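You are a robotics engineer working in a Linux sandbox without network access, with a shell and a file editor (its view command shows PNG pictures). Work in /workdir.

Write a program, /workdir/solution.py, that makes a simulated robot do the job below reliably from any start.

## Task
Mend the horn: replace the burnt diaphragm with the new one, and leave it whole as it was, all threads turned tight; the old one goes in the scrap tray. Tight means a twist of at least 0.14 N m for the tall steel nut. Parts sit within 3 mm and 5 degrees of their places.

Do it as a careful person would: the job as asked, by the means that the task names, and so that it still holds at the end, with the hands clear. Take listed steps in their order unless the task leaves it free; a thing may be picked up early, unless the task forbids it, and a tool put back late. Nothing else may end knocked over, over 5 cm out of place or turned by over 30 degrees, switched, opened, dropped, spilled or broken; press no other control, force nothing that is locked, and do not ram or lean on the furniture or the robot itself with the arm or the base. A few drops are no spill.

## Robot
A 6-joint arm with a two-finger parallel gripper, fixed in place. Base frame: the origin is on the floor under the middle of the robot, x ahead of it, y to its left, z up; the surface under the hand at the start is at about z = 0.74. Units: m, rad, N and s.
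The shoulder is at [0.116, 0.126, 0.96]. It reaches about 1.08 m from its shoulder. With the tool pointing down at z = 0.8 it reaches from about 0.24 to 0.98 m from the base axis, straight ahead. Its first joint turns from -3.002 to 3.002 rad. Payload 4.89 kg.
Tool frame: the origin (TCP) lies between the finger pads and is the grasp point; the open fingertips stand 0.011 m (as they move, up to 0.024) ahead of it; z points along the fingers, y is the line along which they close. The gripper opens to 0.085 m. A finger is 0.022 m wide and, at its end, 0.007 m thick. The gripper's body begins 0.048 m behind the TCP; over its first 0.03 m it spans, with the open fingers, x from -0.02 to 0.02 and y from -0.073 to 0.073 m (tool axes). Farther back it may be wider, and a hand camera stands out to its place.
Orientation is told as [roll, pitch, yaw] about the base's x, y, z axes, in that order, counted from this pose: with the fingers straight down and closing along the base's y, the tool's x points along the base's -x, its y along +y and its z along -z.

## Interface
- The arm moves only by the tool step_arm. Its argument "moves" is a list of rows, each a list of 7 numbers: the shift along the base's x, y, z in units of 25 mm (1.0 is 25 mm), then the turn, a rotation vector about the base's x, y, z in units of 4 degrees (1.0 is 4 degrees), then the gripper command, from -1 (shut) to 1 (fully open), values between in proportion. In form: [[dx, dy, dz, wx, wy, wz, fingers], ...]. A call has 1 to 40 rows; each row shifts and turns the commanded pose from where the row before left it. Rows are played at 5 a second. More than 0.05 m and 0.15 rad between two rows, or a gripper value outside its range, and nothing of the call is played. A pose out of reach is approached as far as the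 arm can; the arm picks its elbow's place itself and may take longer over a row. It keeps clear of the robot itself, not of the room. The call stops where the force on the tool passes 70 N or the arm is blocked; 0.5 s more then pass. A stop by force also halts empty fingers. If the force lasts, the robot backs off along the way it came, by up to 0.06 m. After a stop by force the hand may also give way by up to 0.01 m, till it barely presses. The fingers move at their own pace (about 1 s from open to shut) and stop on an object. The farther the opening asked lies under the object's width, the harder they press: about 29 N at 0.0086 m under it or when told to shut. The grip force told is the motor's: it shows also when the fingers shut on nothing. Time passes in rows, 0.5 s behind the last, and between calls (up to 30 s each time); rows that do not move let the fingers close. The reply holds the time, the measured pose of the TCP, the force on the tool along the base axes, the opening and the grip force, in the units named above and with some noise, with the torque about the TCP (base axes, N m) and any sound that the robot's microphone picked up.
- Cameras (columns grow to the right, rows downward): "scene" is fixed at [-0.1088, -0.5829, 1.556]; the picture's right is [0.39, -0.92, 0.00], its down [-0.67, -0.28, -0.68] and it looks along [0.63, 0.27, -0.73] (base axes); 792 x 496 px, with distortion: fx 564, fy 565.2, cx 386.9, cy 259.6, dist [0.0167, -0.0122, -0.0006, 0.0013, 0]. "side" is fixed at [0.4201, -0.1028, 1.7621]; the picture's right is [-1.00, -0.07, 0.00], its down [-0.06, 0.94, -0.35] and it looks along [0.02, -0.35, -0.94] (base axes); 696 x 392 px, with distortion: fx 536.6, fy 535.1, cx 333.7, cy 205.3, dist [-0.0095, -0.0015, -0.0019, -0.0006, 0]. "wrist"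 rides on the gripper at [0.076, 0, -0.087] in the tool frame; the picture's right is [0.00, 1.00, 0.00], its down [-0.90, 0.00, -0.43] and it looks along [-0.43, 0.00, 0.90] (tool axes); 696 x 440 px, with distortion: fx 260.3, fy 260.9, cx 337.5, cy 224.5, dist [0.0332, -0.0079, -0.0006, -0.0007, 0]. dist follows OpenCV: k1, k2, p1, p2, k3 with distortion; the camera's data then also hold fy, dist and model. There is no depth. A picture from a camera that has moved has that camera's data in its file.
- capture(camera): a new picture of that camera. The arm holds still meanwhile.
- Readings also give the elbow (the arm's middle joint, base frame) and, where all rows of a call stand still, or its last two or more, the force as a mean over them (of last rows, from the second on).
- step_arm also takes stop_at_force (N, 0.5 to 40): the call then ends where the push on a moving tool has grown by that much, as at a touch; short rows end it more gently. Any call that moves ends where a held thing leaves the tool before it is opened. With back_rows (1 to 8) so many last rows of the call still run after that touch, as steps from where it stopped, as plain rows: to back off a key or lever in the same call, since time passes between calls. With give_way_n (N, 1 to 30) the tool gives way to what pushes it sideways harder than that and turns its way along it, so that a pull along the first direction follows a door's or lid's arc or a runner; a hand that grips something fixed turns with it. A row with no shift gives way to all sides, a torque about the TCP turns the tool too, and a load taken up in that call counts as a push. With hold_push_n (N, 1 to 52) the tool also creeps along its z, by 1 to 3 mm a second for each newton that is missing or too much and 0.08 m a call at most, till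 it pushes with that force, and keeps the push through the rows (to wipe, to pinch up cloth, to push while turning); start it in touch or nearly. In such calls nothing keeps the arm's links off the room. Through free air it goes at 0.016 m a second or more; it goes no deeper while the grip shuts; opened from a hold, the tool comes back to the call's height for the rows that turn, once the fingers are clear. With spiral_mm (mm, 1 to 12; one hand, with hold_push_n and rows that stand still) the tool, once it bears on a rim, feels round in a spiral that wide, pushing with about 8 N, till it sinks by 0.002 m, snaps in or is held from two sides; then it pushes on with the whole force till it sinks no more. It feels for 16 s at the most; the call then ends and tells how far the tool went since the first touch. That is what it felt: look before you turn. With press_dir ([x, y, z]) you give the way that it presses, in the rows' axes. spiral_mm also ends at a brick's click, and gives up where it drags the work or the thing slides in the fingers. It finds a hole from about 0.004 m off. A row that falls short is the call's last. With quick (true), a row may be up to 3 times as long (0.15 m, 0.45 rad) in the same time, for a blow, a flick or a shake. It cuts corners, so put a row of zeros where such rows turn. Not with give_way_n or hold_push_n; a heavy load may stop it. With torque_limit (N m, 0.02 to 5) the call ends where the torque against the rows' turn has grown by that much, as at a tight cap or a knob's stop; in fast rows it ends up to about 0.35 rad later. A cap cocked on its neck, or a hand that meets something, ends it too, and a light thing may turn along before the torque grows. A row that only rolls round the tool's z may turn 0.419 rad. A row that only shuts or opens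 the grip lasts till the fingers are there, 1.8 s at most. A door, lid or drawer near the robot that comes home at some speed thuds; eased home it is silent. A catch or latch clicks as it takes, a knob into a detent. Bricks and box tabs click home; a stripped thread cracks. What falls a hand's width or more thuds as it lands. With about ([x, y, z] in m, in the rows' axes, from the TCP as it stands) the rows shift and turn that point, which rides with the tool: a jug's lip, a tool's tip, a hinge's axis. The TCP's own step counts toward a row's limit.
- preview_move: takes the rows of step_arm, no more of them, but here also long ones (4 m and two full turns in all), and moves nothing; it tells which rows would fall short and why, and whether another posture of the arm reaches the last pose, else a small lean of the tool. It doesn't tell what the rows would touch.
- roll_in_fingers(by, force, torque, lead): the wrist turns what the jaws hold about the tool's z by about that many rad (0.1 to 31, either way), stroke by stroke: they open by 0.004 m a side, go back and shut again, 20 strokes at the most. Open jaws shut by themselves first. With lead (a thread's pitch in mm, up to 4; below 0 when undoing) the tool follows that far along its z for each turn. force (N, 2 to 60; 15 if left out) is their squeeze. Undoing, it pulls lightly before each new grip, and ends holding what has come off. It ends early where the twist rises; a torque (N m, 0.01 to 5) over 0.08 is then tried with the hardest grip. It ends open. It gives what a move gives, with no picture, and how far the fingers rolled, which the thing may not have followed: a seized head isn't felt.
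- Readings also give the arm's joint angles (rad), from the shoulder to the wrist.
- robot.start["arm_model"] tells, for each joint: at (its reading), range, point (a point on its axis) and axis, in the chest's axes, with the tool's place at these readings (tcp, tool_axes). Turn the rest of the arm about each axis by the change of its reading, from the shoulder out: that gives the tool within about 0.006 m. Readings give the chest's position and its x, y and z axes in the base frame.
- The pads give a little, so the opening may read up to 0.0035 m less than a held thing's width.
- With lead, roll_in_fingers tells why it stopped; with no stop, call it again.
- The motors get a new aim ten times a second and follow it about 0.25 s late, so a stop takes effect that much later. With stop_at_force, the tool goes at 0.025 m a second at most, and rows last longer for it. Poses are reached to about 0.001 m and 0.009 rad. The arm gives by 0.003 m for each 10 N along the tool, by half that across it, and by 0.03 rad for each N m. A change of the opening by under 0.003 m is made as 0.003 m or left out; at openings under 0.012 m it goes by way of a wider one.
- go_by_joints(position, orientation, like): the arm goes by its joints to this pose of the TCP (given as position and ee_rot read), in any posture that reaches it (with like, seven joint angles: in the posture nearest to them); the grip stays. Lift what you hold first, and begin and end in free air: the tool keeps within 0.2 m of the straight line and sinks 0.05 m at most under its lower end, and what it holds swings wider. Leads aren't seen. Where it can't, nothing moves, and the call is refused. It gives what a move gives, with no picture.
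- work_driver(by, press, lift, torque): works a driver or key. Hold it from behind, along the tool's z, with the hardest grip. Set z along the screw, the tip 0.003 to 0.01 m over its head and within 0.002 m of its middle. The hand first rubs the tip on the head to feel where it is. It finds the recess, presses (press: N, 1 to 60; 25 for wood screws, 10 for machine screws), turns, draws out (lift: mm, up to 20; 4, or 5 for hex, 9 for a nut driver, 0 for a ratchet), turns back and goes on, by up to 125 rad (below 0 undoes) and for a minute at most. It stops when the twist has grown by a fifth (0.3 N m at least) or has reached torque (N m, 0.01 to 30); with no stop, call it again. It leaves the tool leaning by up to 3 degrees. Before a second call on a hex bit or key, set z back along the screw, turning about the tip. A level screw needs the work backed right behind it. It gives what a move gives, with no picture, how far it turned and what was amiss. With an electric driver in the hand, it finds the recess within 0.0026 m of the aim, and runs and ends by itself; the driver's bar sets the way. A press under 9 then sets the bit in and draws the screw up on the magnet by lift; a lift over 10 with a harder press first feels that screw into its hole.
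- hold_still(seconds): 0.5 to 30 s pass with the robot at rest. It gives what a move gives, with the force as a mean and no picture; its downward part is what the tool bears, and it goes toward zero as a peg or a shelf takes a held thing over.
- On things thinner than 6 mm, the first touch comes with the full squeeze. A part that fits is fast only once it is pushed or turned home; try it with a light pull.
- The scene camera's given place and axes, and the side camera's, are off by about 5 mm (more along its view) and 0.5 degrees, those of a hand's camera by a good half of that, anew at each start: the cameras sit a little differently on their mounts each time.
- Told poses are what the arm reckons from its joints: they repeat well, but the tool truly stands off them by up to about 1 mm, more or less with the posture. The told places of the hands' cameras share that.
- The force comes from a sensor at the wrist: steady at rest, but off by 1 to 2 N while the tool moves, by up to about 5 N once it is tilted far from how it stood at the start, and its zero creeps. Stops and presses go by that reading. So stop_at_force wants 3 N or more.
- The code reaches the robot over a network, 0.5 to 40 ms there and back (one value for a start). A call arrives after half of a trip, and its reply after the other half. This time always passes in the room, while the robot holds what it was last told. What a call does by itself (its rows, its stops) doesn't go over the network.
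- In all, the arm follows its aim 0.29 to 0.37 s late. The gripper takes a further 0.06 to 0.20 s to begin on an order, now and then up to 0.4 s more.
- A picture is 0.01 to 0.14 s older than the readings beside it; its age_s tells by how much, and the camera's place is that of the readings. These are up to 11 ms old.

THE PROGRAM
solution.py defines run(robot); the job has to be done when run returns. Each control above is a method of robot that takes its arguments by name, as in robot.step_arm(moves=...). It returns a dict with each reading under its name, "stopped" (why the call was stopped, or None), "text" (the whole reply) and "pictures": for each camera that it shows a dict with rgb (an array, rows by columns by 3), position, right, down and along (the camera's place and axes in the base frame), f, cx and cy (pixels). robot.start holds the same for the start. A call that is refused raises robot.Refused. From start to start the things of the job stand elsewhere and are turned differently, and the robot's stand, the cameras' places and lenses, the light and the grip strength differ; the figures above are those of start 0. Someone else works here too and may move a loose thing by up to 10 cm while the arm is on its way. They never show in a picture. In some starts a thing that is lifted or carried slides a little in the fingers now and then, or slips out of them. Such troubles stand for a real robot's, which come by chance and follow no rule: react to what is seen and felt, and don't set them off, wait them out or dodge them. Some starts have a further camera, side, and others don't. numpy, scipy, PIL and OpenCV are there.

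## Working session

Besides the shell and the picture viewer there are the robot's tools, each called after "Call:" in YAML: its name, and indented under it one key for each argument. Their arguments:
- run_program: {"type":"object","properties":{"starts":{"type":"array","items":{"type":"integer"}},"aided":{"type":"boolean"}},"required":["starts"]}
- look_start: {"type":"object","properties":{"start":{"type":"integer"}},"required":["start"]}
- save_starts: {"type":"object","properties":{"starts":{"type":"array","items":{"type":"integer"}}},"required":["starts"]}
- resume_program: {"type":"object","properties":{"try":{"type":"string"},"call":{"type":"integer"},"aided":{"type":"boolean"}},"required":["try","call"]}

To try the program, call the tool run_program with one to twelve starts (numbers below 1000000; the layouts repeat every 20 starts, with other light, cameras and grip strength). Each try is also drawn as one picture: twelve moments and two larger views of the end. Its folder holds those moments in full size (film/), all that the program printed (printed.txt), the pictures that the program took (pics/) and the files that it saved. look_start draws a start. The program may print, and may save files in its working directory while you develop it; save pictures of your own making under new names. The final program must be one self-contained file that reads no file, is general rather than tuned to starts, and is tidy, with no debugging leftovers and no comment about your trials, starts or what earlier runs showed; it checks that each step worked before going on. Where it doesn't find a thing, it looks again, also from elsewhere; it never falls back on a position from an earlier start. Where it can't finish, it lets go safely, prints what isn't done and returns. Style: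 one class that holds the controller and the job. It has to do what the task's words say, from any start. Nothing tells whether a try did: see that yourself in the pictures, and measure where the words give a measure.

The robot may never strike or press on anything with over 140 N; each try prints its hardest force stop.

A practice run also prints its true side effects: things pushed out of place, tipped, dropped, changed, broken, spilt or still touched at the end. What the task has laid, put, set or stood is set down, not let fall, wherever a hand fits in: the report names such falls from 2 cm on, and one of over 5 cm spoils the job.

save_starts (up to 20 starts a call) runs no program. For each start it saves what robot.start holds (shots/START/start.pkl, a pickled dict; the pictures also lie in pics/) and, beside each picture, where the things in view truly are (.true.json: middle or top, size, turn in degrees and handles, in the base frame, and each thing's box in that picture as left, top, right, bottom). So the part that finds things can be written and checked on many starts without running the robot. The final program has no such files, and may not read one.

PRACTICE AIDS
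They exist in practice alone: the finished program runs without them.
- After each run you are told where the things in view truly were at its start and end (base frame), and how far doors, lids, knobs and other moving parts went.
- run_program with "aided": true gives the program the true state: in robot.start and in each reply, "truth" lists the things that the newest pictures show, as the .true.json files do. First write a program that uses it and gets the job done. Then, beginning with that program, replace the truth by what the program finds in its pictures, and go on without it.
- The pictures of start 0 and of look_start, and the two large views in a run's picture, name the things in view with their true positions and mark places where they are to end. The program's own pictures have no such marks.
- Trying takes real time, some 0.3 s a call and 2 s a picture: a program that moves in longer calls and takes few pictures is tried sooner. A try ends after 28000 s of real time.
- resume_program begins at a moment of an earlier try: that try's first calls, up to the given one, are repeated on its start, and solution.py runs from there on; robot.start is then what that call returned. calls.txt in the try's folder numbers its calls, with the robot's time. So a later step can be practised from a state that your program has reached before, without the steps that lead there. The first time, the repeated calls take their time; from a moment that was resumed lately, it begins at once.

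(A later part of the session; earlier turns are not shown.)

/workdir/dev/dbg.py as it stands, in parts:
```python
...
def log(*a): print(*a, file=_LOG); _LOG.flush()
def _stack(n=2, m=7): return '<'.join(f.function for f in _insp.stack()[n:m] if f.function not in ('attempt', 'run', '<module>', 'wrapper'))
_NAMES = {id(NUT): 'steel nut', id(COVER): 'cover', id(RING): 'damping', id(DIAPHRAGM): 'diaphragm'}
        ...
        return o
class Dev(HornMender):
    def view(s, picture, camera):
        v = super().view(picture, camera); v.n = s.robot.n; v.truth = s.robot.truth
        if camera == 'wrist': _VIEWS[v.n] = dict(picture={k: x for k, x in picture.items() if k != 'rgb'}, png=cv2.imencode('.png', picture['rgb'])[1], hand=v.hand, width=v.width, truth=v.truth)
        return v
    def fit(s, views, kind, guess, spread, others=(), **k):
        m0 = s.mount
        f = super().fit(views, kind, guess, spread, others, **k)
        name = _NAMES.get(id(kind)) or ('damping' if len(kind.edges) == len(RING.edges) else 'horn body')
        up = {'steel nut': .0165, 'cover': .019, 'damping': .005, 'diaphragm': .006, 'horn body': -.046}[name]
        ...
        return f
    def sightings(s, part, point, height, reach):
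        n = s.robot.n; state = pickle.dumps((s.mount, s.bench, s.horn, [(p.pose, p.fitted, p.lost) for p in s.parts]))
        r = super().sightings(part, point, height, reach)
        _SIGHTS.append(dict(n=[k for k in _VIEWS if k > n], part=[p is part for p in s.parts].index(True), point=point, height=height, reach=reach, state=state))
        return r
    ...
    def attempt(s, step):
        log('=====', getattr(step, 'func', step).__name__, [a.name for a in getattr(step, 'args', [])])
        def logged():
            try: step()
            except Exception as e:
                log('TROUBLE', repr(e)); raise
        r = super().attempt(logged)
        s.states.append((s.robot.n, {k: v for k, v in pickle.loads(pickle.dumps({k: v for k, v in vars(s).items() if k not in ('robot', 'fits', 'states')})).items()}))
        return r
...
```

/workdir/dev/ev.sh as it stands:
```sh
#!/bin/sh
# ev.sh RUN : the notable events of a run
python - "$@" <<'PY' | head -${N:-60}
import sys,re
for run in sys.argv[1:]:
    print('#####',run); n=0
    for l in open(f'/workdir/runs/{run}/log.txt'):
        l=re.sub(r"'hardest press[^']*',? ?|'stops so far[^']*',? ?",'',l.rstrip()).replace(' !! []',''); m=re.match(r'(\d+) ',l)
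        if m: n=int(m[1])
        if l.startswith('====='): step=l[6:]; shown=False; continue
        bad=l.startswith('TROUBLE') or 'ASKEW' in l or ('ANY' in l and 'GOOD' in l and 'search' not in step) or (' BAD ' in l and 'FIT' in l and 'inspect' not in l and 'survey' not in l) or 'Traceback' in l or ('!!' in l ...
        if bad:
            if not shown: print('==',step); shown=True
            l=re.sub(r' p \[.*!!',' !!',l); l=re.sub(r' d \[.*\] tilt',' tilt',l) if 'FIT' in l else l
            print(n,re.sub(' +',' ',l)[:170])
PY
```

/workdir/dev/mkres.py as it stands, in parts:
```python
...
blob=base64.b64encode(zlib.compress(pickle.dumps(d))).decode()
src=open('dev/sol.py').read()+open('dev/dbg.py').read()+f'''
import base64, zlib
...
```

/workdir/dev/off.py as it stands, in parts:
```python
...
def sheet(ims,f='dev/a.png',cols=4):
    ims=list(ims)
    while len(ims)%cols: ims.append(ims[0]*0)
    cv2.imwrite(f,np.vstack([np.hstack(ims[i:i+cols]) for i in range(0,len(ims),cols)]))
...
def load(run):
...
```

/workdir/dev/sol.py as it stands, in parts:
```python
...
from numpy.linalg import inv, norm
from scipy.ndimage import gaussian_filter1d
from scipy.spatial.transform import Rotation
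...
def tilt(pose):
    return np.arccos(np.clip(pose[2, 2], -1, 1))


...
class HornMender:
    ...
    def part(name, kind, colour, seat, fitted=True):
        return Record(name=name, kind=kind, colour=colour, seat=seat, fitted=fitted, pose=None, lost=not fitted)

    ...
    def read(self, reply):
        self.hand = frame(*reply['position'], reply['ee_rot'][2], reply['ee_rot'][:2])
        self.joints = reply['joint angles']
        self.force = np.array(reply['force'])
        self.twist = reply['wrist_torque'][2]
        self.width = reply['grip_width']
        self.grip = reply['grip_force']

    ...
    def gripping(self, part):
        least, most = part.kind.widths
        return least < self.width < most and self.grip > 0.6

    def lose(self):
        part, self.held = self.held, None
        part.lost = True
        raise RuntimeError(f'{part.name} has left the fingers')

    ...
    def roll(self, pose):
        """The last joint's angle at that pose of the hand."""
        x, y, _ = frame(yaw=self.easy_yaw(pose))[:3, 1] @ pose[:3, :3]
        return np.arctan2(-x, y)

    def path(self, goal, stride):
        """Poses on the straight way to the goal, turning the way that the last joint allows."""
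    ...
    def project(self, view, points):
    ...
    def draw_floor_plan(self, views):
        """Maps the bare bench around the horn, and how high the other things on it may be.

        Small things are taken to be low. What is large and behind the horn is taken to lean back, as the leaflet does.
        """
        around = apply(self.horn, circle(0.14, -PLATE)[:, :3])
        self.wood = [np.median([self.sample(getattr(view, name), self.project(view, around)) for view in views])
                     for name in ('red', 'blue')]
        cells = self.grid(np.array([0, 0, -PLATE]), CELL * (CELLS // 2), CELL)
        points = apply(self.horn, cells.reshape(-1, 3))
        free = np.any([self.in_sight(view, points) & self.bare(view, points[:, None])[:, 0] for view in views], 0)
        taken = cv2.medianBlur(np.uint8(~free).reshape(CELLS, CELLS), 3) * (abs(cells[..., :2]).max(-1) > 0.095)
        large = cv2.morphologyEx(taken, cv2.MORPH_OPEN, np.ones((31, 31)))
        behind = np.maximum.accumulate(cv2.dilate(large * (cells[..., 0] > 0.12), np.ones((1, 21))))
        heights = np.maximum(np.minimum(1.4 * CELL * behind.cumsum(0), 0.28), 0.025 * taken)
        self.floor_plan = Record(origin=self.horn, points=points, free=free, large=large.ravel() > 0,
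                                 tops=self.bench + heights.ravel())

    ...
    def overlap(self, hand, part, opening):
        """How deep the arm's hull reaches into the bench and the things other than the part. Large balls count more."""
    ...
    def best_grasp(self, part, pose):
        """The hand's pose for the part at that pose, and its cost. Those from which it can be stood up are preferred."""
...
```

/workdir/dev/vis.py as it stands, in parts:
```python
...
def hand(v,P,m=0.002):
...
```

View /workdir/dev/a.png

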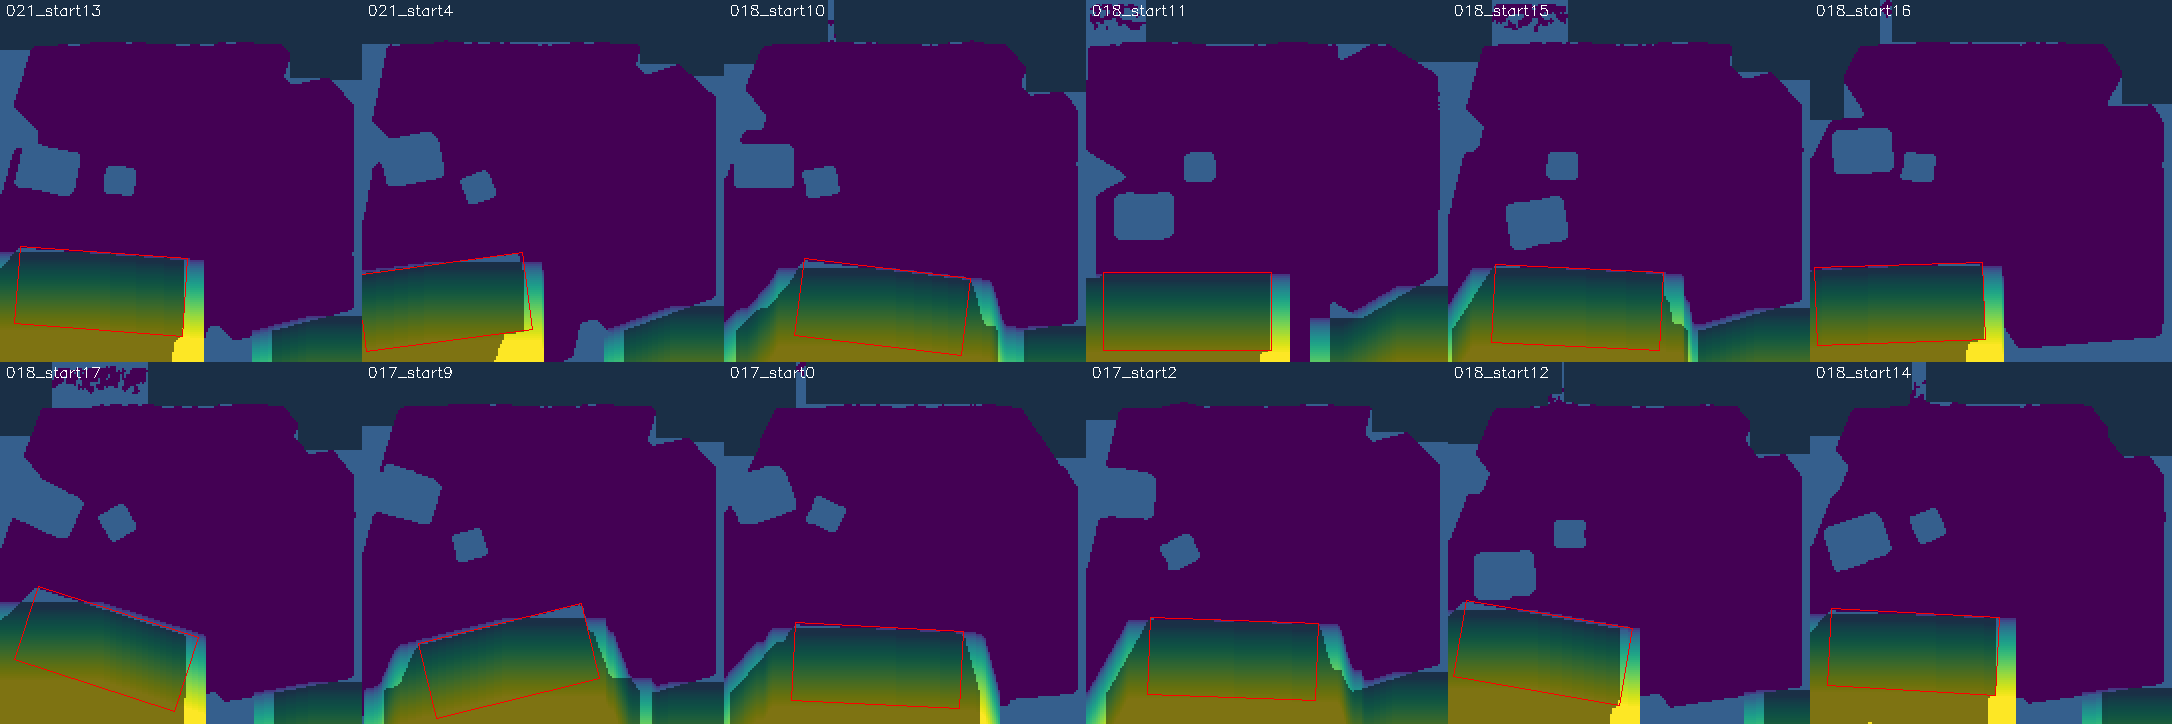

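```bash
cd /workdir && python - <<'E'
s=open('dev/sol.py').read()
a="        large = cv2.morphologyEx(taken, cv2.MORPH_OPEN, np.ones((31, 31)))\n"
s=s.replace(a,"        large = binary_dilation(cv2.morphologyEx(taken, cv2.MORPH_OPEN, np.ones((31, 31))), iterations=10, mask=taken)\n")
s=s.replace("cv2.dilate(large * (cells[..., 0] > 0.12), np.ones((1, 21)))","binary_dilation(large & (cells[..., 0] > 0.12), np.ones((1, 21)))")
s=s.replace("large=large.ravel() > 0,\n                                 tops=self.bench + heights.ravel())","large=large.ravel(),\n                                 tops=self.bench + heights.ravel())")
s=s.replace("from scipy.ndimage import gaussian_filter1d","from scipy.ndimage import binary_dilation, gaussian_filter1d")
open('dev/sol.py','w').write(s)
s=open('dev/dbg.py').read()
s=s.replace("class Dev(HornMender):\n",'''INJECT = {}; SALT = 0
class Dev(HornMender):
    drops = 0
    def play(s, poses, **o):
        st = _stack(2, 9)
        if not hasattr(s, 'rng'): s.rng = np.random.default_rng([SALT, int(s.robot.start['pictures']['wrist']['rgb'].sum()) if 'wrist' in s.robot.start.get('pictures', {}) else 0])
        name = s.held and _NAMES[id(s.held.kind)]
        if name and st.startswith('move') and not any(k in st for k in ('feel_in', 'on_thread', 'move<start_thread', 'views_over')) and s.drops < INJECT.get('most', 0) and s.rng.random() < INJECT.get(name, 0):
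            s.drops += 1; super().play(poses[:s.rng.integers(1, len(poses))]); part, s.held = s.held, None; opening = s.opening
            log('DROP', part.name, st, 'from', (inv(s.horn) @ part.pose)[:3, 3] * 1000); s.opening = s.width + 0.008; super().play([s.aim]); s.opening = opening; super().play([s.aim]); s.held = part
            if not s.gripping(part): s.lose()
            return s.play(poses[-1:] * 0 + s.path(poses[-1], 0.02), **o)
        return super().play(poses, **o)
''')
s=s.replace("if k not in ('robot', 'fits', 'states')","if k not in ('robot', 'fits', 'states', 'rng')")
s=s.replace("    def sightings(s,",'''    def best_grasp(s, part, pose):
        g = super().best_grasp(part, pose)
        if 'approach' in _stack(2, 3) and (tilt(pose) > 0.05 or g.cost > 2): log('   GRASP', part.name, 'at', (inv(s.horn) @ pose)[:3, 3] * 1000, 'tilt %.0f' % np.degrees(tilt(pose)), 'cost %.1f lean %.2f roll %.1f overlap %.4f' % (g.cost, tilt(g.hand), s.roll(g.hand), s.overlap(g.hand, part, part.kind.opening)))
        return g
    def sightings(s,''')
open('dev/dbg.py','w').write(s)
s=open('dev/ev.sh').read()
s=s.replace("bad=l.startswith('TROUBLE')","bad=l.startswith(('TROUBLE','DROP','   GRASP'))")
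open('dev/ev.sh','w').write(s)
E
cat > dev/mk.sh <<'E'
#!/bin/sh
cd /workdir; cat dev/sol.py dev/dbg.py > solution.py; [ -n "$1" ] && echo "$1" >> solution.py; python -c "import ast;ast.parse(open('solution.py').read())"
E
python dev/t15.py | head -2; sh dev/mk.sh "INJECT = {'steel nut': 0.1, 'cover': 0.08, 'damping': 0.08, 'diaphragm': 0.08, 'most': 5}; SALT = 1"
```

```text
0 cost 4.5 lean 0.00 toward 0 roll 0.4 rest 1.57  0.07s
45 cost 4.5 lean 0.00 toward 0 roll -0.4 rest 1.57  0.07s
```

Call:
run_program:
  starts: [1,3,5,12]
  aided: true

```text
start 1: the program ran to its end; ended at 1461 s after 860 calls; force stops 0; side effects: none; picture: runs/022_start1/film.png
truly, at the start (base frame, m): new diaphragm middle [0.499, 0.159, 0.773], turned -89.0 degrees; blue rear cover middle [0.584, 0.31, 0.864], turned -90.0 degrees; tall steel nut middle [0.626, 0.31, 0.866], turned -90.0 degrees; tall steel nut middle [0.563, 0.347, 0.866], turned -90.0 degrees; tall steel nut middle [0.563, 0.274, 0.866], turned -90.0 degrees; scrap tray top [0.562, -0.011, 0.744], turned -81.0 degrees; rubber pad middle [0.536, -0.23, 0.762], turned -90.0 degrees; black thumb nut middle [0.519, -0.158, 0.75], turned -90.0 degrees; black thumb nut middle [0.566, -0.158, 0.75], turned -90.0 degrees; clamp disc middle [0.622, -0.23, 0.762], turned -90.0 degrees; disc rest middle [0.579, -0.23, 0.75], turned -90.0 degrees; blue relay middle [0.616, -0.152, 0.753], turned -98.0 degrees; ring transformer middle [0.539, -0.325, 0.755], turned -90.0 degrees; wing nut middle [0.619, -0.325, 0.748], turned -60.0 degrees; scrap tray middle [0.562, -0.011, 0.751], turned -81.0 degrees
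truly, at the end (base frame, m): new diaphragm middle [0.499, 0.159, 0.773], turned -89.0 degrees; blue rear cover middle [0.586, 0.31, 0.864], turned -90.0 degrees; tall steel nut middle [0.423, 0.251, 0.756], turned 21.0 degrees; tall steel nut middle [0.413, 0.305, 0.756], turned -122.0 degrees; tall steel nut middle [0.418, 0.361, 0.756], turned -126.0 degrees; scrap tray top [0.562, -0.011, 0.744], turned -81.0 degrees; horn body middle [0.585, 0.31, 0.799], turned -90.0 degrees; green spares carton middle [0.499, 0.159, 0.752], turned -114.0 degrees; scrap tray middle [0.562, -0.011, 0.751], turned -81.0 degrees; horn tweeter leaflet middle [0.915, 0.063, 0.873], turned -93.0 degrees
Trying again: nut 1 has left the fingers
Trying again: nut 1 has left the fingers
Trying again: nut 1 has left the fingers
Trying again: the cover has left the fingers
Trying again: the cover is nowhere to be seen
Trying again: the cover is nowhere to be seen
Trying again: the cover is nowhere to be seen
Trying again: the cover lies so that the fingers cannot take it
Trying again: the cover lies so that the fingers cannot take it
Trying again: the cover lies so that the fingers cannot take it
Trying again: the cover lies so that the fingers cannot take it
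Trying again: the cover lies so that the fingers cannot take it
Trying again: the cover lies so that the fingers cannot take it
Stopped: the cover lies so that the fingers cannot take it. Not done: taking off the cover, taking off the damping ring, scrapping the burnt diaphragm, putting on the new diaphragm, putting on the damping ring, putting on the cover, screwing on nut 1, screwing on nut 2, screwing on nut 3, checking nut 1, checking nut 2, checking nut 3

start 3: the program ran to its end; ended at 2958 s after 1713 calls; force stops 0; side effects: horn burnt was dropped, not set down; picture: runs/022_start3/film.png
truly, at the start (base frame, m): new diaphragm middle [0.516, 0.072, 0.773], turned -67.0 degrees; blue rear cover middle [0.584, 0.26, 0.864], turned -90.0 degrees; tall steel nut middle [0.626, 0.26, 0.866], turned -90.0 degrees; tall steel nut middle [0.563, 0.296, 0.866], turned -90.0 degrees; tall steel nut middle [0.563, 0.224, 0.866], turned -90.0 degrees; scrap tray top [0.53, -0.06, 0.744], turned -70.0 degrees; horn body middle [0.584, 0.26, 0.799], turned -90.0 degrees
truly, at the end (base frame, m): new diaphragm middle [0.584, 0.26, 0.851], turned -89.0 degrees; blue rear cover middle [0.584, 0.261, 0.864], turned -89.0 degrees; tall steel nut middle [0.626, 0.26, 0.866], turned -149.0 degrees; tall steel nut middle [0.563, 0.297, 0.866], turned 12.0 degrees; tall steel nut middle [0.563, 0.224, 0.866], turned 8.0 degrees; burnt diaphragm middle [0.532, -0.057, 0.753], turned -143.0 degrees; scrap tray top [0.531, -0.057, 0.744], turned -69.0 degrees; horn body middle [0.584, 0.26, 0.799], turned -90.0 degrees; green spares carton middle [0.516, 0.072, 0.752], turned -92.0 degrees; scrap tray middle [0.531, -0.057, 0.751], turned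 -69.0 degrees; horn tweeter leaflet middle [0.834, -0.021, 0.873], turned -81.0 degrees
Trying again: nut 1 has left the fingers
Trying again: nut 1 has left the fingers
Trying again: nut 1 has left the fingers
Trying again: nut 1 has left the fingers
Trying again: the damping ring has left the fingers
Trying again: the damping ring is nowhere to be seen
Trying again: the damping ring is nowhere to be seen
Trying again: the damping ring is nowhere to be seen
Trying again: the damping ring is nowhere to be seen
Trying again: the damping ring is nowhere to be seen
Trying again: the damping ring is nowhere to be seen
Trying again: the damping ring is nowhere to be seen
Trying again: the burnt diaphragm has left the fingers
Trying again: the fingers did not close on the burnt diaphragm
Trying again: the fingers did not close on the burnt diaphragm
Trying again: the fingers did not close on the burnt diaphragm
Trying again: the fingers did not close on the burnt diaphragm
Trying again: the fingers met something on their way to the burnt diaphragm
Trying again: the fingers met something on their way to the burnt diaphragm
Trying again: the fingers met something on their way to the burnt diaphragm
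Trying again: the fingers met something on their way to the burnt diaphragm
Trying again: the new diaphragm could not be made out from close by
Trying again: the new diaphragm could not be made out from close by
Trying again: the fingers did not close on the new diaphragm
The horn is mended.

start 5: the program ran to its end; ended at 1174 s after 671 calls; force stops 0; side effects: none; picture: runs/022_start5/film.png
truly, at the start (base frame, m): new diaphragm middle [0.571, -0.327, 0.773], turned -88.0 degrees; blue rear cover middle [0.703, -0.194, 0.864], turned -135.0 degrees; tall steel nut middle [0.733, -0.223, 0.866], turned -135.0 degrees; tall steel nut middle [0.714, -0.153, 0.866], turned -135.0 degrees; tall steel nut middle [0.662, -0.205, 0.866], turned -135.0 degrees; scrap tray top [0.424, -0.364, 0.744], turned -135.0 degrees; rubber pad middle [0.287, -0.542, 0.762], turned -135.0 degrees; black thumb nut middle [0.326, -0.479, 0.75], turned -135.0 degrees; clamp disc middle [0.348, -0.602, 0.762], turned -135.0 degrees; black thumb nut middle [0.359, -0.512, 0.75], turned -135.0 degrees; ring transformer middle [0.222, -0.611, 0.755], turned -135.0 degrees; disc rest middle [0.317, -0.572, 0.75], turned -135.0 degrees; blue relay middle [0.399, -0.543, 0.753], turned -143.0 degrees; wing nut middle [0.279, -0.668, 0.748], turned -105.0 degrees; scrap tray middle [0.424, -0.364, 0.751], turned -135.0 degrees
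truly, at the end (base frame, m): new diaphragm middle [0.703, -0.194, 0.851], turned -135.0 degrees; blue rear cover middle [0.703, -0.194, 0.864], turned -135.0 degrees; tall steel nut middle [0.733, -0.224, 0.866], turned -30.0 degrees; tall steel nut middle [0.714, -0.154, 0.866], turned -83.0 degrees; tall steel nut middle [0.662, -0.205, 0.866], turned -94.0 degrees; burnt diaphragm middle [0.425, -0.364, 0.753], turned -150.0 degrees; scrap tray top [0.424, -0.364, 0.744], turned -135.0 degrees; horn body middle [0.703, -0.194, 0.799], turned -135.0 degrees; green spares carton middle [0.571, -0.327, 0.752], turned -113.0 degrees; horn tweeter leaflet middle [0.85, -0.47, 0.873], turned -146.0 degrees; scrap tray middle [0.424, -0.364, 0.751], turned -135.0 degrees
The horn is mended.

start 12: the program ran to its end; ended at 552 s after 293 calls; force stops 0; side effects: none; picture: runs/022_start12/film.png
truly, at the start (base frame, m): new diaphragm middle [0.549, -0.384, 0.773], turned -108.0 degrees; blue rear cover middle [0.667, -0.3, 0.864], turned -135.0 degrees; tall steel nut middle [0.697, -0.33, 0.866], turned -135.0 degrees; tall steel nut middle [0.678, -0.259, 0.866], turned -135.0 degrees; tall steel nut middle [0.627, -0.311, 0.866], turned -135.0 degrees; scrap tray top [0.508, -0.563, 0.744], turned -134.0 degrees
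truly, at the end (base frame, m): new diaphragm middle [0.545, -0.381, 0.773], turned -109.0 degrees; blue rear cover middle [0.667, -0.3, 0.864], turned -135.0 degrees; tall steel nut middle [0.582, -0.425, 0.749], turned -173.0 degrees; tall steel nut middle [0.678, -0.259, 0.866], turned -135.0 degrees; tall steel nut middle [0.627, -0.311, 0.866], turned -135.0 degrees; scrap tray top [0.508, -0.563, 0.744], turned -134.0 degrees; horn body middle [0.668, -0.3, 0.799], turned -135.0 degrees; green spares carton middle [0.545, -0.38, 0.752], turned -134.0 degrees; horn tweeter leaflet middle [0.709, -0.654, 0.873], turned -145.0 degrees; scrap tray middle [0.508, -0.563, 0.751], turned -134.0 degrees
Trying again: nut 1 has left the fingers
Trying again: the fingers met something on their way to nut 1
Trying again: the fingers met something on their way to nut 1
Trying again: the fingers met something on their way to nut 1
Trying again: the fingers met something on their way to nut 1
Trying again: the fingers met something on their way to nut 1
Trying again: the fingers met something on their way to nut 1
Trying again: the fingers met something on their way to nut 1
Trying again: nut 1 has left the fingers
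Trying again: the fingers met something on their way to nut 1
Stopped: the fingers met something on their way to nut 1. Not done: taking off nut 1, taking off nut 2, taking off nut 3, taking off the cover, taking off the damping ring, scrapping the burnt diaphragm, putting on the new diaphragm, putting on the damping ring, putting on the cover, screwing on nut 1, screwing on nut 2, screwing on nut 3, checking nut 1, checking nut 2, checking nut 3
```

```bash
cd /workdir; N=42 sh dev/ev.sh 022_start1 2>/dev/null | cut -c1-165; N=30 sh dev/ev.sh 022_start12 2>/dev/null | cut -c1-165
```

```text
##### 022_start1
== take_off ['nut 1']
99 DROP nut 1 move<take_up<unscrew<take_off<logged from [41.9 0.65 33.2 ]
101 TROUBLE RuntimeError('nut 1 has left the fingers')
113  ANY nut 1 spot [623. 311. 884.] GOOD shape 0.88 col 1.00 seen 0.66 at [626.66 309.8 875.12] tilt 1 true ([0.626, 0.31, 0.871], 0)
124  ANY nut 1 spot [636. 304. 876.] GOOD shape 0.75 col 1.00 seen 0.76 at [626.42 310.17 875.16] tilt 1 true ([0.626, 0.31, 0.871], 0)
137 DROP nut 1 move<travel<park<take_off<logged from [-25.29 -13.21 65.16]
139 TROUBLE RuntimeError('nut 1 has left the fingers')
151  ANY nut 1 spot [490. 138. 748.] GOOD shape 0.64 col 0.98 seen 0.18 at [491.45 135.77 753.16] tilt 70 true ([0.563, 0.274, 0.866], 0)
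151  ANY nut 1 spot [808. 105. 772.] GOOD shape 0.46 col 1.00 seen 0.77 at [818.07 89.76 754.9 ] tilt 87 true ([0.563, 0.274, 0.866], 0)
219  ANY nut 1 spot [517. 328. 860.] GOOD shape 0.47 col 1.00 seen 0.77 at [521.19 331.34 858.02] tilt 131 true ([0.563, 0.347, 0.866], 0)
219  ANY nut 1 spot [550. 280. 884.] GOOD shape 0.61 col 1.00 seen 0.27 at [561.44 274.83 872.58] tilt 3 true ([0.563, 0.274, 0.866], 0)
243  ANY nut 1 spot [533. 319. 812.] GOOD shape 0.55 col 1.00 seen 0.13 at [540.1 314.67 805.9 ] tilt 144 true ([0.563, 0.347, 0.866], 0)
243  GRASP nut 1 at [-49.84 -5.72 -23.04] tilt 144 cost 84.9 lean 0.95 roll 1.3 overlap 0.1992
248  FIT steel nut measure<approach<pick BAD shape 0.20 col 1.00 seen 0.43 tilt 143.9 ERR [-18.28 35.28 -57.28] yaw -121.8 tilt 0
260  ANY nut 1 spot [564. 295. 884.] GOOD shape 0.86 col 1.00 seen 0.66 at [558.96 296.88 887.83] tilt 0 true ([0.558, 0.297, 0.883], 0)
282  ANY nut 1 spot [559. 320. 876.] GOOD shape 0.49 col 1.00 seen 0.56 at [557.94 304.64 881.93] tilt 4 true ([0.558, 0.297, 0.883], 0)
305  ANY nut 1 spot [558. 299. 884.] GOOD shape 0.74 col 1.00 seen 0.78 at [558.86 297.07 887.74] tilt 1 true ([0.558, 0.297, 0.883], 0)
320 DROP nut 1 move<travel<set_down<park<take_off<logged from [-146.56 -38.57 65.35]
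321 321 558.2 play<move<travel<set_down 1 !! ['heard: thud']
322 TROUBLE RuntimeError('nut 1 has left the fingers')
334  ANY nut 1 spot [438. 272. 772.] GOOD shape 0.84 col 1.00 seen 0.62 at [436.38 272.33 760.7 ] tilt 6 true ([0.437, 0.272, 0.756], 0)
345  ANY nut 1 spot [436. 272. 764.] GOOD shape 0.67 col 1.00 seen 0.76 at [437.55 271.62 760.5 ] tilt 0 true ([0.437, 0.272, 0.756], 0)
== take_off ['the cover']
500 DROP the cover move<rise<travel<park<take_off<logged from [ 0.45 0.43 40.6 ]
502 TROUBLE RuntimeError('the cover has left the fingers')
536  ANY the cover spot [578. 289. 876.] GOOD shape 0.77 col 1.00 seen 0.15 at [584.66 303.36 851.38] tilt 177 true ([0.584, 0.31, 0.864], 0)
580  ANY the cover spot [558. 291. 876.] GOOD shape 0.67 col 0.98 seen 0.16 at [575.49 301.68 859.08] tilt 172 true ([0.584, 0.31, 0.864], 0)
591 TROUBLE RuntimeError('the cover is nowhere to be seen')
625  ANY the cover spot [593. 277. 868.] GOOD shape 0.74 col 0.98 seen 0.15 at [584.98 299.67 856.44] tilt 177 true ([0.584, 0.31, 0.864], 0)
647  ANY the cover spot [558. 305. 852.] GOOD shape 0.80 col 0.96 seen 0.12 at [575.36 314.87 847.97] tilt 170 true ([0.584, 0.31, 0.864], 0)
670  ANY the cover spot [558. 291. 876.] GOOD shape 0.67 col 0.99 seen 0.16 at [575.1 302.17 860.72] tilt 173 true ([0.584, 0.31, 0.864], 0)
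681 TROUBLE RuntimeError('the cover is nowhere to be seen')
693  ANY the cover spot [585. 310. 836.] GOOD shape 0.86 col 1.00 seen 0.14 at [580.22 309.11 827.49] tilt 162 true ([0.584, 0.31, 0.864], 0)
715  ANY the cover spot [590. 277. 876.] GOOD shape 0.69 col 1.00 seen 0.15 at [585.01 295.14 861.58] tilt 178 true ([0.584, 0.31, 0.864], 0)
737  ANY the cover spot [549. 320. 868.] GOOD shape 0.76 col 1.00 seen 0.17 at [574.04 319.42 850.33] tilt 166 true ([0.584, 0.31, 0.864], 0)
759  ANY the cover spot [558. 291. 876.] GOOD shape 0.68 col 0.98 seen 0.16 at [575.68 303. 857.23] tilt 172 true ([0.584, 0.31, 0.864], 0)
770 TROUBLE RuntimeError('the cover is nowhere to be seen')
804  ANY the cover spot [596. 277. 868.] GOOD shape 0.74 col 0.98 seen 0.15 at [584.68 299.95 855.72] tilt 176 true ([0.584, 0.31, 0.864], 0)
848  ANY the cover spot [555. 291. 884.] GOOD shape 0.55 col 0.96 seen 0.21 at [571.17 298.97 859.51] tilt 162 true ([0.584, 0.31, 0.864], 0)
859  ANY the cover spot [605. 296. 828.] GOOD shape 0.83 col 0.96 seen 0.13 at [588.81 304.97 823.78] tilt 158 true ([0.586, 0.31, 0.864], 0)
859 TROUBLE RuntimeError('the cover lies so that the fingers cannot take it')
##### 022_start12
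== take_off ['nut 1']
102 DROP nut 1 move<travel<park<take_off<logged from [ -4.44 -16.51 65.4 ]
103 103 173.0 play<move<travel<park 1 !! ['heard: thud']
104 TROUBLE RuntimeError('nut 1 has left the fingers')
116  ANY nut 1 spot [ 542. -399. 749.] GOOD shape 0.56 col 1.00 seen 0.79 at [ 539.14 -391.76 745.72] tilt 158 true ([0.583, -0.428, 0.749], 90)
127  ANY nut 1 spot [ 584. -420. 749.] GOOD shape 0.52 col 0.88 seen 1.15 at [ 584.79 -423.89 748.49] tilt 82 true ([0.583, -0.428, 0.749], 90)
127  GRASP nut 1 at [ 44.17 -158.49 -95.75] tilt 90 cost 16.2 lean 0.60 roll -2.4 overlap 0.0272
136 TROUBLE RuntimeError('the fingers met something on their way to nut 1')
136  GRASP nut 1 at [ 43.4 -161.82 -95.75] tilt 90 cost 15.8 lean 0.60 roll 0.8 overlap 0.0272
145 TROUBLE RuntimeError('the fingers met something on their way to nut 1')
145  GRASP nut 1 at [ 43.65 -161.58 -95.75] tilt 90 cost 19.8 lean 0.60 roll 0.8 overlap 0.0272
153 TROUBLE RuntimeError('the fingers met something on their way to nut 1')
153  GRASP nut 1 at [ 43.69 -161.34 -95.75] tilt 90 cost 20.2 lean 0.60 roll -2.3 overlap 0.0272
162 TROUBLE RuntimeError('the fingers met something on their way to nut 1')
162  GRASP nut 1 at [ 43.36 -161.59 -95.75] tilt 90 cost 23.6 lean 0.60 roll 0.8 overlap 0.0272
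171 TROUBLE RuntimeError('the fingers met something on their way to nut 1')
171  GRASP nut 1 at [ 43.66 -161.38 -95.75] tilt 90 cost 24.0 lean 0.60 roll -2.3 overlap 0.0272
180 TROUBLE RuntimeError('the fingers met something on their way to nut 1')
180  GRASP nut 1 at [ 43.55 -161.82 -95.75] tilt 90 cost 26.7 lean 0.60 roll -2.3 overlap 0.0345
188 TROUBLE RuntimeError('the fingers met something on their way to nut 1')
188  GRASP nut 1 at [ 43.24 -161.1 -95.75] tilt 90 cost 31.1 lean 0.30 roll -2.4 overlap 0.0638
198 DROP nut 1 move<take_up<pick<take_off<logged from [ 43.55 -155.83 -84.89]
200 TROUBLE RuntimeError('nut 1 has left the fingers')
212  ANY nut 1 spot [ 673. -558. 765.] GOOD shape 0.48 col 1.00 seen 1.20 at [ 675.99 -559.81 755.21] tilt 96 true ([0.582, -0.425, 0.749], 90)
283  ANY nut 1 spot [ 582. -417. 749.] GOOD shape 0.45 col 0.95 seen 1.01 at [ 584.13 -421.94 748.77] tilt 85 true ([0.582, -0.425, 0.749], 90)
283  GRASP nut 1 at [ 43.35 -156.12 -95.75] tilt 90 cost 29.1 lean 0.60 roll -2.4 overlap 0.0518
292 TROUBLE RuntimeError('the fingers met something on their way to nut 1')
```

```bash
cd /workdir && N=200 sh dev/ev.sh 022_start3 2>/dev/null | cut -c1-165 | awk '/damping ring.\]/{p=1} p' | awk '!(/nowhere/ && n++>1)' | head -48
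```

```text
== take_off ['the damping ring']
414 414 739.1 play<feel<take_up<pick 8 !! ['stopped in row 6: the held thing left the tool; the commanded pose is now the measured one']
417 DROP the damping ring move<rise<travel<park<take_off<logged from [ 0.07 0.25 67.1 ]
419 TROUBLE RuntimeError('the damping ring has left the fingers')
441  ANY the damping ring spot [589. 243. 852.] GOOD shape 0.86 col 1.00 seen 0.32 at [583.47 260.69 858.25] tilt 0 true ([0.584, 0.26, 0.858], 0)
463  ANY the damping ring spot [553. 276. 884.] GOOD shape 0.74 col 0.93 seen 0.25 at [581.05 262.7 860.16] tilt 57 true None
485  ANY the damping ring spot [564. 252. 868.] GOOD shape 0.87 col 1.00 seen 0.60 at [583.56 260.97 858.38] tilt 1 true ([0.584, 0.26, 0.858], 0)
496 TROUBLE RuntimeError('the damping ring is nowhere to be seen')
518  ANY the damping ring spot [589. 243. 852.] GOOD shape 0.85 col 1.00 seen 0.32 at [583.58 260.69 858.59] tilt 0 true ([0.584, 0.26, 0.858], 0)
540  ANY the damping ring spot [571. 246. 852.] GOOD shape 0.85 col 1.00 seen 0.26 at [584.56 260.77 857.32] tilt 0 true None
562  ANY the damping ring spot [564. 252. 868.] GOOD shape 0.88 col 1.00 seen 0.62 at [583.86 260.93 858.01] tilt 1 true ([0.584, 0.26, 0.858], 0)
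573 TROUBLE RuntimeError('the damping ring is nowhere to be seen')
595  ANY the damping ring spot [589. 240. 852.] GOOD shape 0.77 col 0.92 seen 0.35 at [583.51 259.03 856.46] tilt 14 true ([0.584, 0.26, 0.858], 0)
617  ANY the damping ring spot [574. 240. 844.] GOOD shape 0.62 col 1.00 seen 0.14 at [591.43 256.73 850.49] tilt 4 true None
639  ANY the damping ring spot [564. 249. 868.] GOOD shape 0.88 col 1.00 seen 0.62 at [583.55 260.82 858.19] tilt 1 true ([0.584, 0.26, 0.858], 0)
673  ANY the damping ring spot [589. 240. 852.] GOOD shape 0.77 col 0.91 seen 0.35 at [583.79 258.72 856.64] tilt 13 true ([0.584, 0.26, 0.858], 0)
695  ANY the damping ring spot [562. 261. 868.] GOOD shape 0.84 col 0.99 seen 0.27 at [584.21 260.89 857.83] tilt 0 true None
717  ANY the damping ring spot [564. 252. 868.] GOOD shape 0.88 col 1.00 seen 0.61 at [583.62 261.14 858.39] tilt 1 true ([0.584, 0.26, 0.858], 0)
750  ANY the damping ring spot [592. 243. 852.] GOOD shape 0.85 col 1.00 seen 0.32 at [583.56 260.46 858.72] tilt 0 true ([0.584, 0.26, 0.858], 0)
772  ANY the damping ring spot [574. 240. 844.] GOOD shape 0.75 col 1.00 seen 0.20 at [583.13 261.73 855.52] tilt 11 true None
794  ANY the damping ring spot [564. 249. 868.] GOOD shape 0.87 col 1.00 seen 0.61 at [583.4 260.98 858.26] tilt 0 true ([0.584, 0.26, 0.858], 0)
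827  ANY the damping ring spot [592. 237. 860.] GOOD shape 0.86 col 1.00 seen 0.33 at [583.51 260.74 858.17] tilt 0 true ([0.584, 0.26, 0.858], 0)
849  ANY the damping ring spot [562. 261. 868.] GOOD shape 0.83 col 0.97 seen 0.26 at [584.24 261.07 857.54] tilt 0 true None
871  ANY the damping ring spot [564. 252. 868.] GOOD shape 0.87 col 1.00 seen 0.62 at [583.88 261.06 857.89] tilt 0 true ([0.584, 0.26, 0.858], 0)
905  ANY the damping ring spot [586. 237. 860.] GOOD shape 0.86 col 1.00 seen 0.34 at [583.49 260.69 858.12] tilt 0 true ([0.584, 0.26, 0.858], 0)
927  ANY the damping ring spot [562. 261. 868.] GOOD shape 0.79 col 0.66 seen 0.27 at [579.12 263.32 858.8 ] tilt 22 true None
949  ANY the damping ring spot [564. 249. 868.] GOOD shape 0.87 col 1.00 seen 0.62 at [583.41 260.94 858.57] tilt 1 true ([0.584, 0.26, 0.858], 0)
982  ANY the damping ring spot [589. 243. 852.] GOOD shape 0.85 col 1.00 seen 0.32 at [583.56 260.75 858.43] tilt 1 true ([0.584, 0.26, 0.858], 0)
1004  ANY the damping ring spot [553. 276. 884.] GOOD shape 0.63 col 0.82 seen 0.27 at [566.32 273.59 880.36] tilt 6 true None
1015  ANY the damping ring spot [578. 283. 852.] GOOD shape 0.85 col 1.00 seen 0.62 at [583.99 260.88 858.43] tilt 1 true ([0.584, 0.26, 0.858], 0)
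== scrap []
1053 DROP the burnt diaphragm move<travel<set_down<scrap<logged from [ -52.86 -320. 87.8 ]
1054 1054 1684.0 play<move<travel<set_down 1 !! ['heard: thud']
1055 TROUBLE RuntimeError('the burnt diaphragm has left the fingers')
1067  ANY the burnt diaphragm spot [525. -42. 772.] GOOD shape 0.72 col 1.00 seen 0.61 at [526.77 -42.39 757.41] tilt 5 true ([0.527, -0.043, 0.753], 0)
1078  ANY the burnt diaphragm spot [530. -45. 764.] GOOD shape 0.60 col 1.00 seen 0.61 at [526.65 -42. 758.5 ] tilt 9 true ([0.527, -0.043, 0.753], 0)
1078  GRASP the burnt diaphragm at [ -56.93 -303.34 -94.7 ] tilt 9 cost 50.9 lean 0.15 roll 0.0 overlap 0.1271
1088 TROUBLE RuntimeError('the fingers did not close on the burnt diaphragm')
1100  ANY the burnt diaphragm spot [524. -44. 772.] GOOD shape 0.72 col 1.00 seen 0.61 at [526.11 -45.01 756.99] tilt 7 true ([0.526, -0.045, 0.753], 0)
1111  ANY the burnt diaphragm spot [529. -48. 764.] GOOD shape 0.56 col 1.00 seen 0.61 at [526.58 -45.28 759.87] tilt 11 true ([0.526, -0.045, 0.753], 0)
1111  GRASP the burnt diaphragm at [ -57.89 -303.98 -93.27] tilt 11 cost 47.9 lean 0.20 roll -0.2 overlap 0.1152
1121 TROUBLE RuntimeError('the fingers did not close on the burnt diaphragm')
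1133  ANY the burnt diaphragm spot [528. -44. 748.] GOOD shape 0.71 col 1.00 seen 0.61 at [526.76 -42.39 756.88] tilt 7 true ([0.527, -0.043, 0.753], 0)
1144  ANY the burnt diaphragm spot [530. -45. 764.] GOOD shape 0.59 col 1.00 seen 0.61 at [526.98 -42.7 759.34] tilt 11 true ([0.527, -0.043, 0.753], 0)
1144  GRASP the burnt diaphragm at [ -56.03 -302.02 -93.82] tilt 11 cost 46.3 lean 0.18 roll 2.5 overlap 0.1137
1154 TROUBLE RuntimeError('the fingers did not close on the burnt diaphragm')
1166  ANY the burnt diaphragm spot [525. -39. 772.] GOOD shape 0.72 col 1.00 seen 0.61 at [526.01 -40.55 757.07] tilt 7 true ([0.527, -0.041, 0.753], 0)
1177  ANY the burnt diaphragm spot [529. -44. 764.] GOOD shape 0.58 col 1.00 seen 0.61 at [526.88 -40.86 760.44] tilt 12 true ([0.527, -0.041, 0.753], 0)
```

```bash
cd /workdir && cat > dev/vw.py <<'E'
# vw.py RUN:n[:name] ... : crops of stored wrist views around the named true thing
import sys; sys.path.insert(0,'dev')
from off import *
ims=[]; cache={}
for a in sys.argv[1:]:
    run,n,*rest=a.split(':'); n=int(n)
    if run not in cache: cache[run]=load(run)
    m,fits,view,state,views=cache[run]; n=min(views,key=lambda k:(abs(k-n),-k)); v=view(n); im=(v.rgb[...,::-1]/255)**.7*255
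    c=np.array([348,220]); h=220
    if rest:
        T=[t for t in v.truth if rest[0] in t['name'] and 'centre' in t]
        if T:
            t=min(T,key=lambda t:norm(np.array(t['centre'])-v.hand[:3,3])+.2*(t['tilt']<3)); c=m.project(v,np.array([t['centre']]))[0]; h=float(rest[1] if len(rest)>1 else .06)*260/norm(v.told[:3,3]-t['centre'])
    k=180/h; M=np.array([[k,0,180-k*c[0]],[0,k,180-k*c[1]]]); im=cv2.warpAffine(im,M,(360,360),flags=cv2.INTER_CUBIC).clip(0,255).astype(np.uint8)
    cv2.putText(im,f'{run} {n}',(5,15),0,.5,(0,255,0),1); ims.append(im)
sheet(ims)
E
grep -n "^DROP" runs/022_start3/log.txt | cut -c1-150; python dev/vw.py 022_start12:126:nut:.09 022_start12:132:nut:.06 022_start12:109:nut:.12 022_start1:144:nut:.1
```

```text
118:DROP nut 1 move<rise<travel<park<take_off<logged from [41.77 -0.   65.4 ]
165:DROP nut 1 move<rise<travel<park<take_off<logged from [41.99 -0.16 64.73]
259:DROP nut 1 move<rise<travel<park<take_off<logged from [-165.62  -45.75   65.  ]
523:DROP the damping ring move<rise<travel<park<take_off<logged from [ 0.07  0.25 67.1 ]
1244:DROP the burnt diaphragm move<travel<set_down<scrap<logged from [ -52.86 -320.     87.8 ]
```

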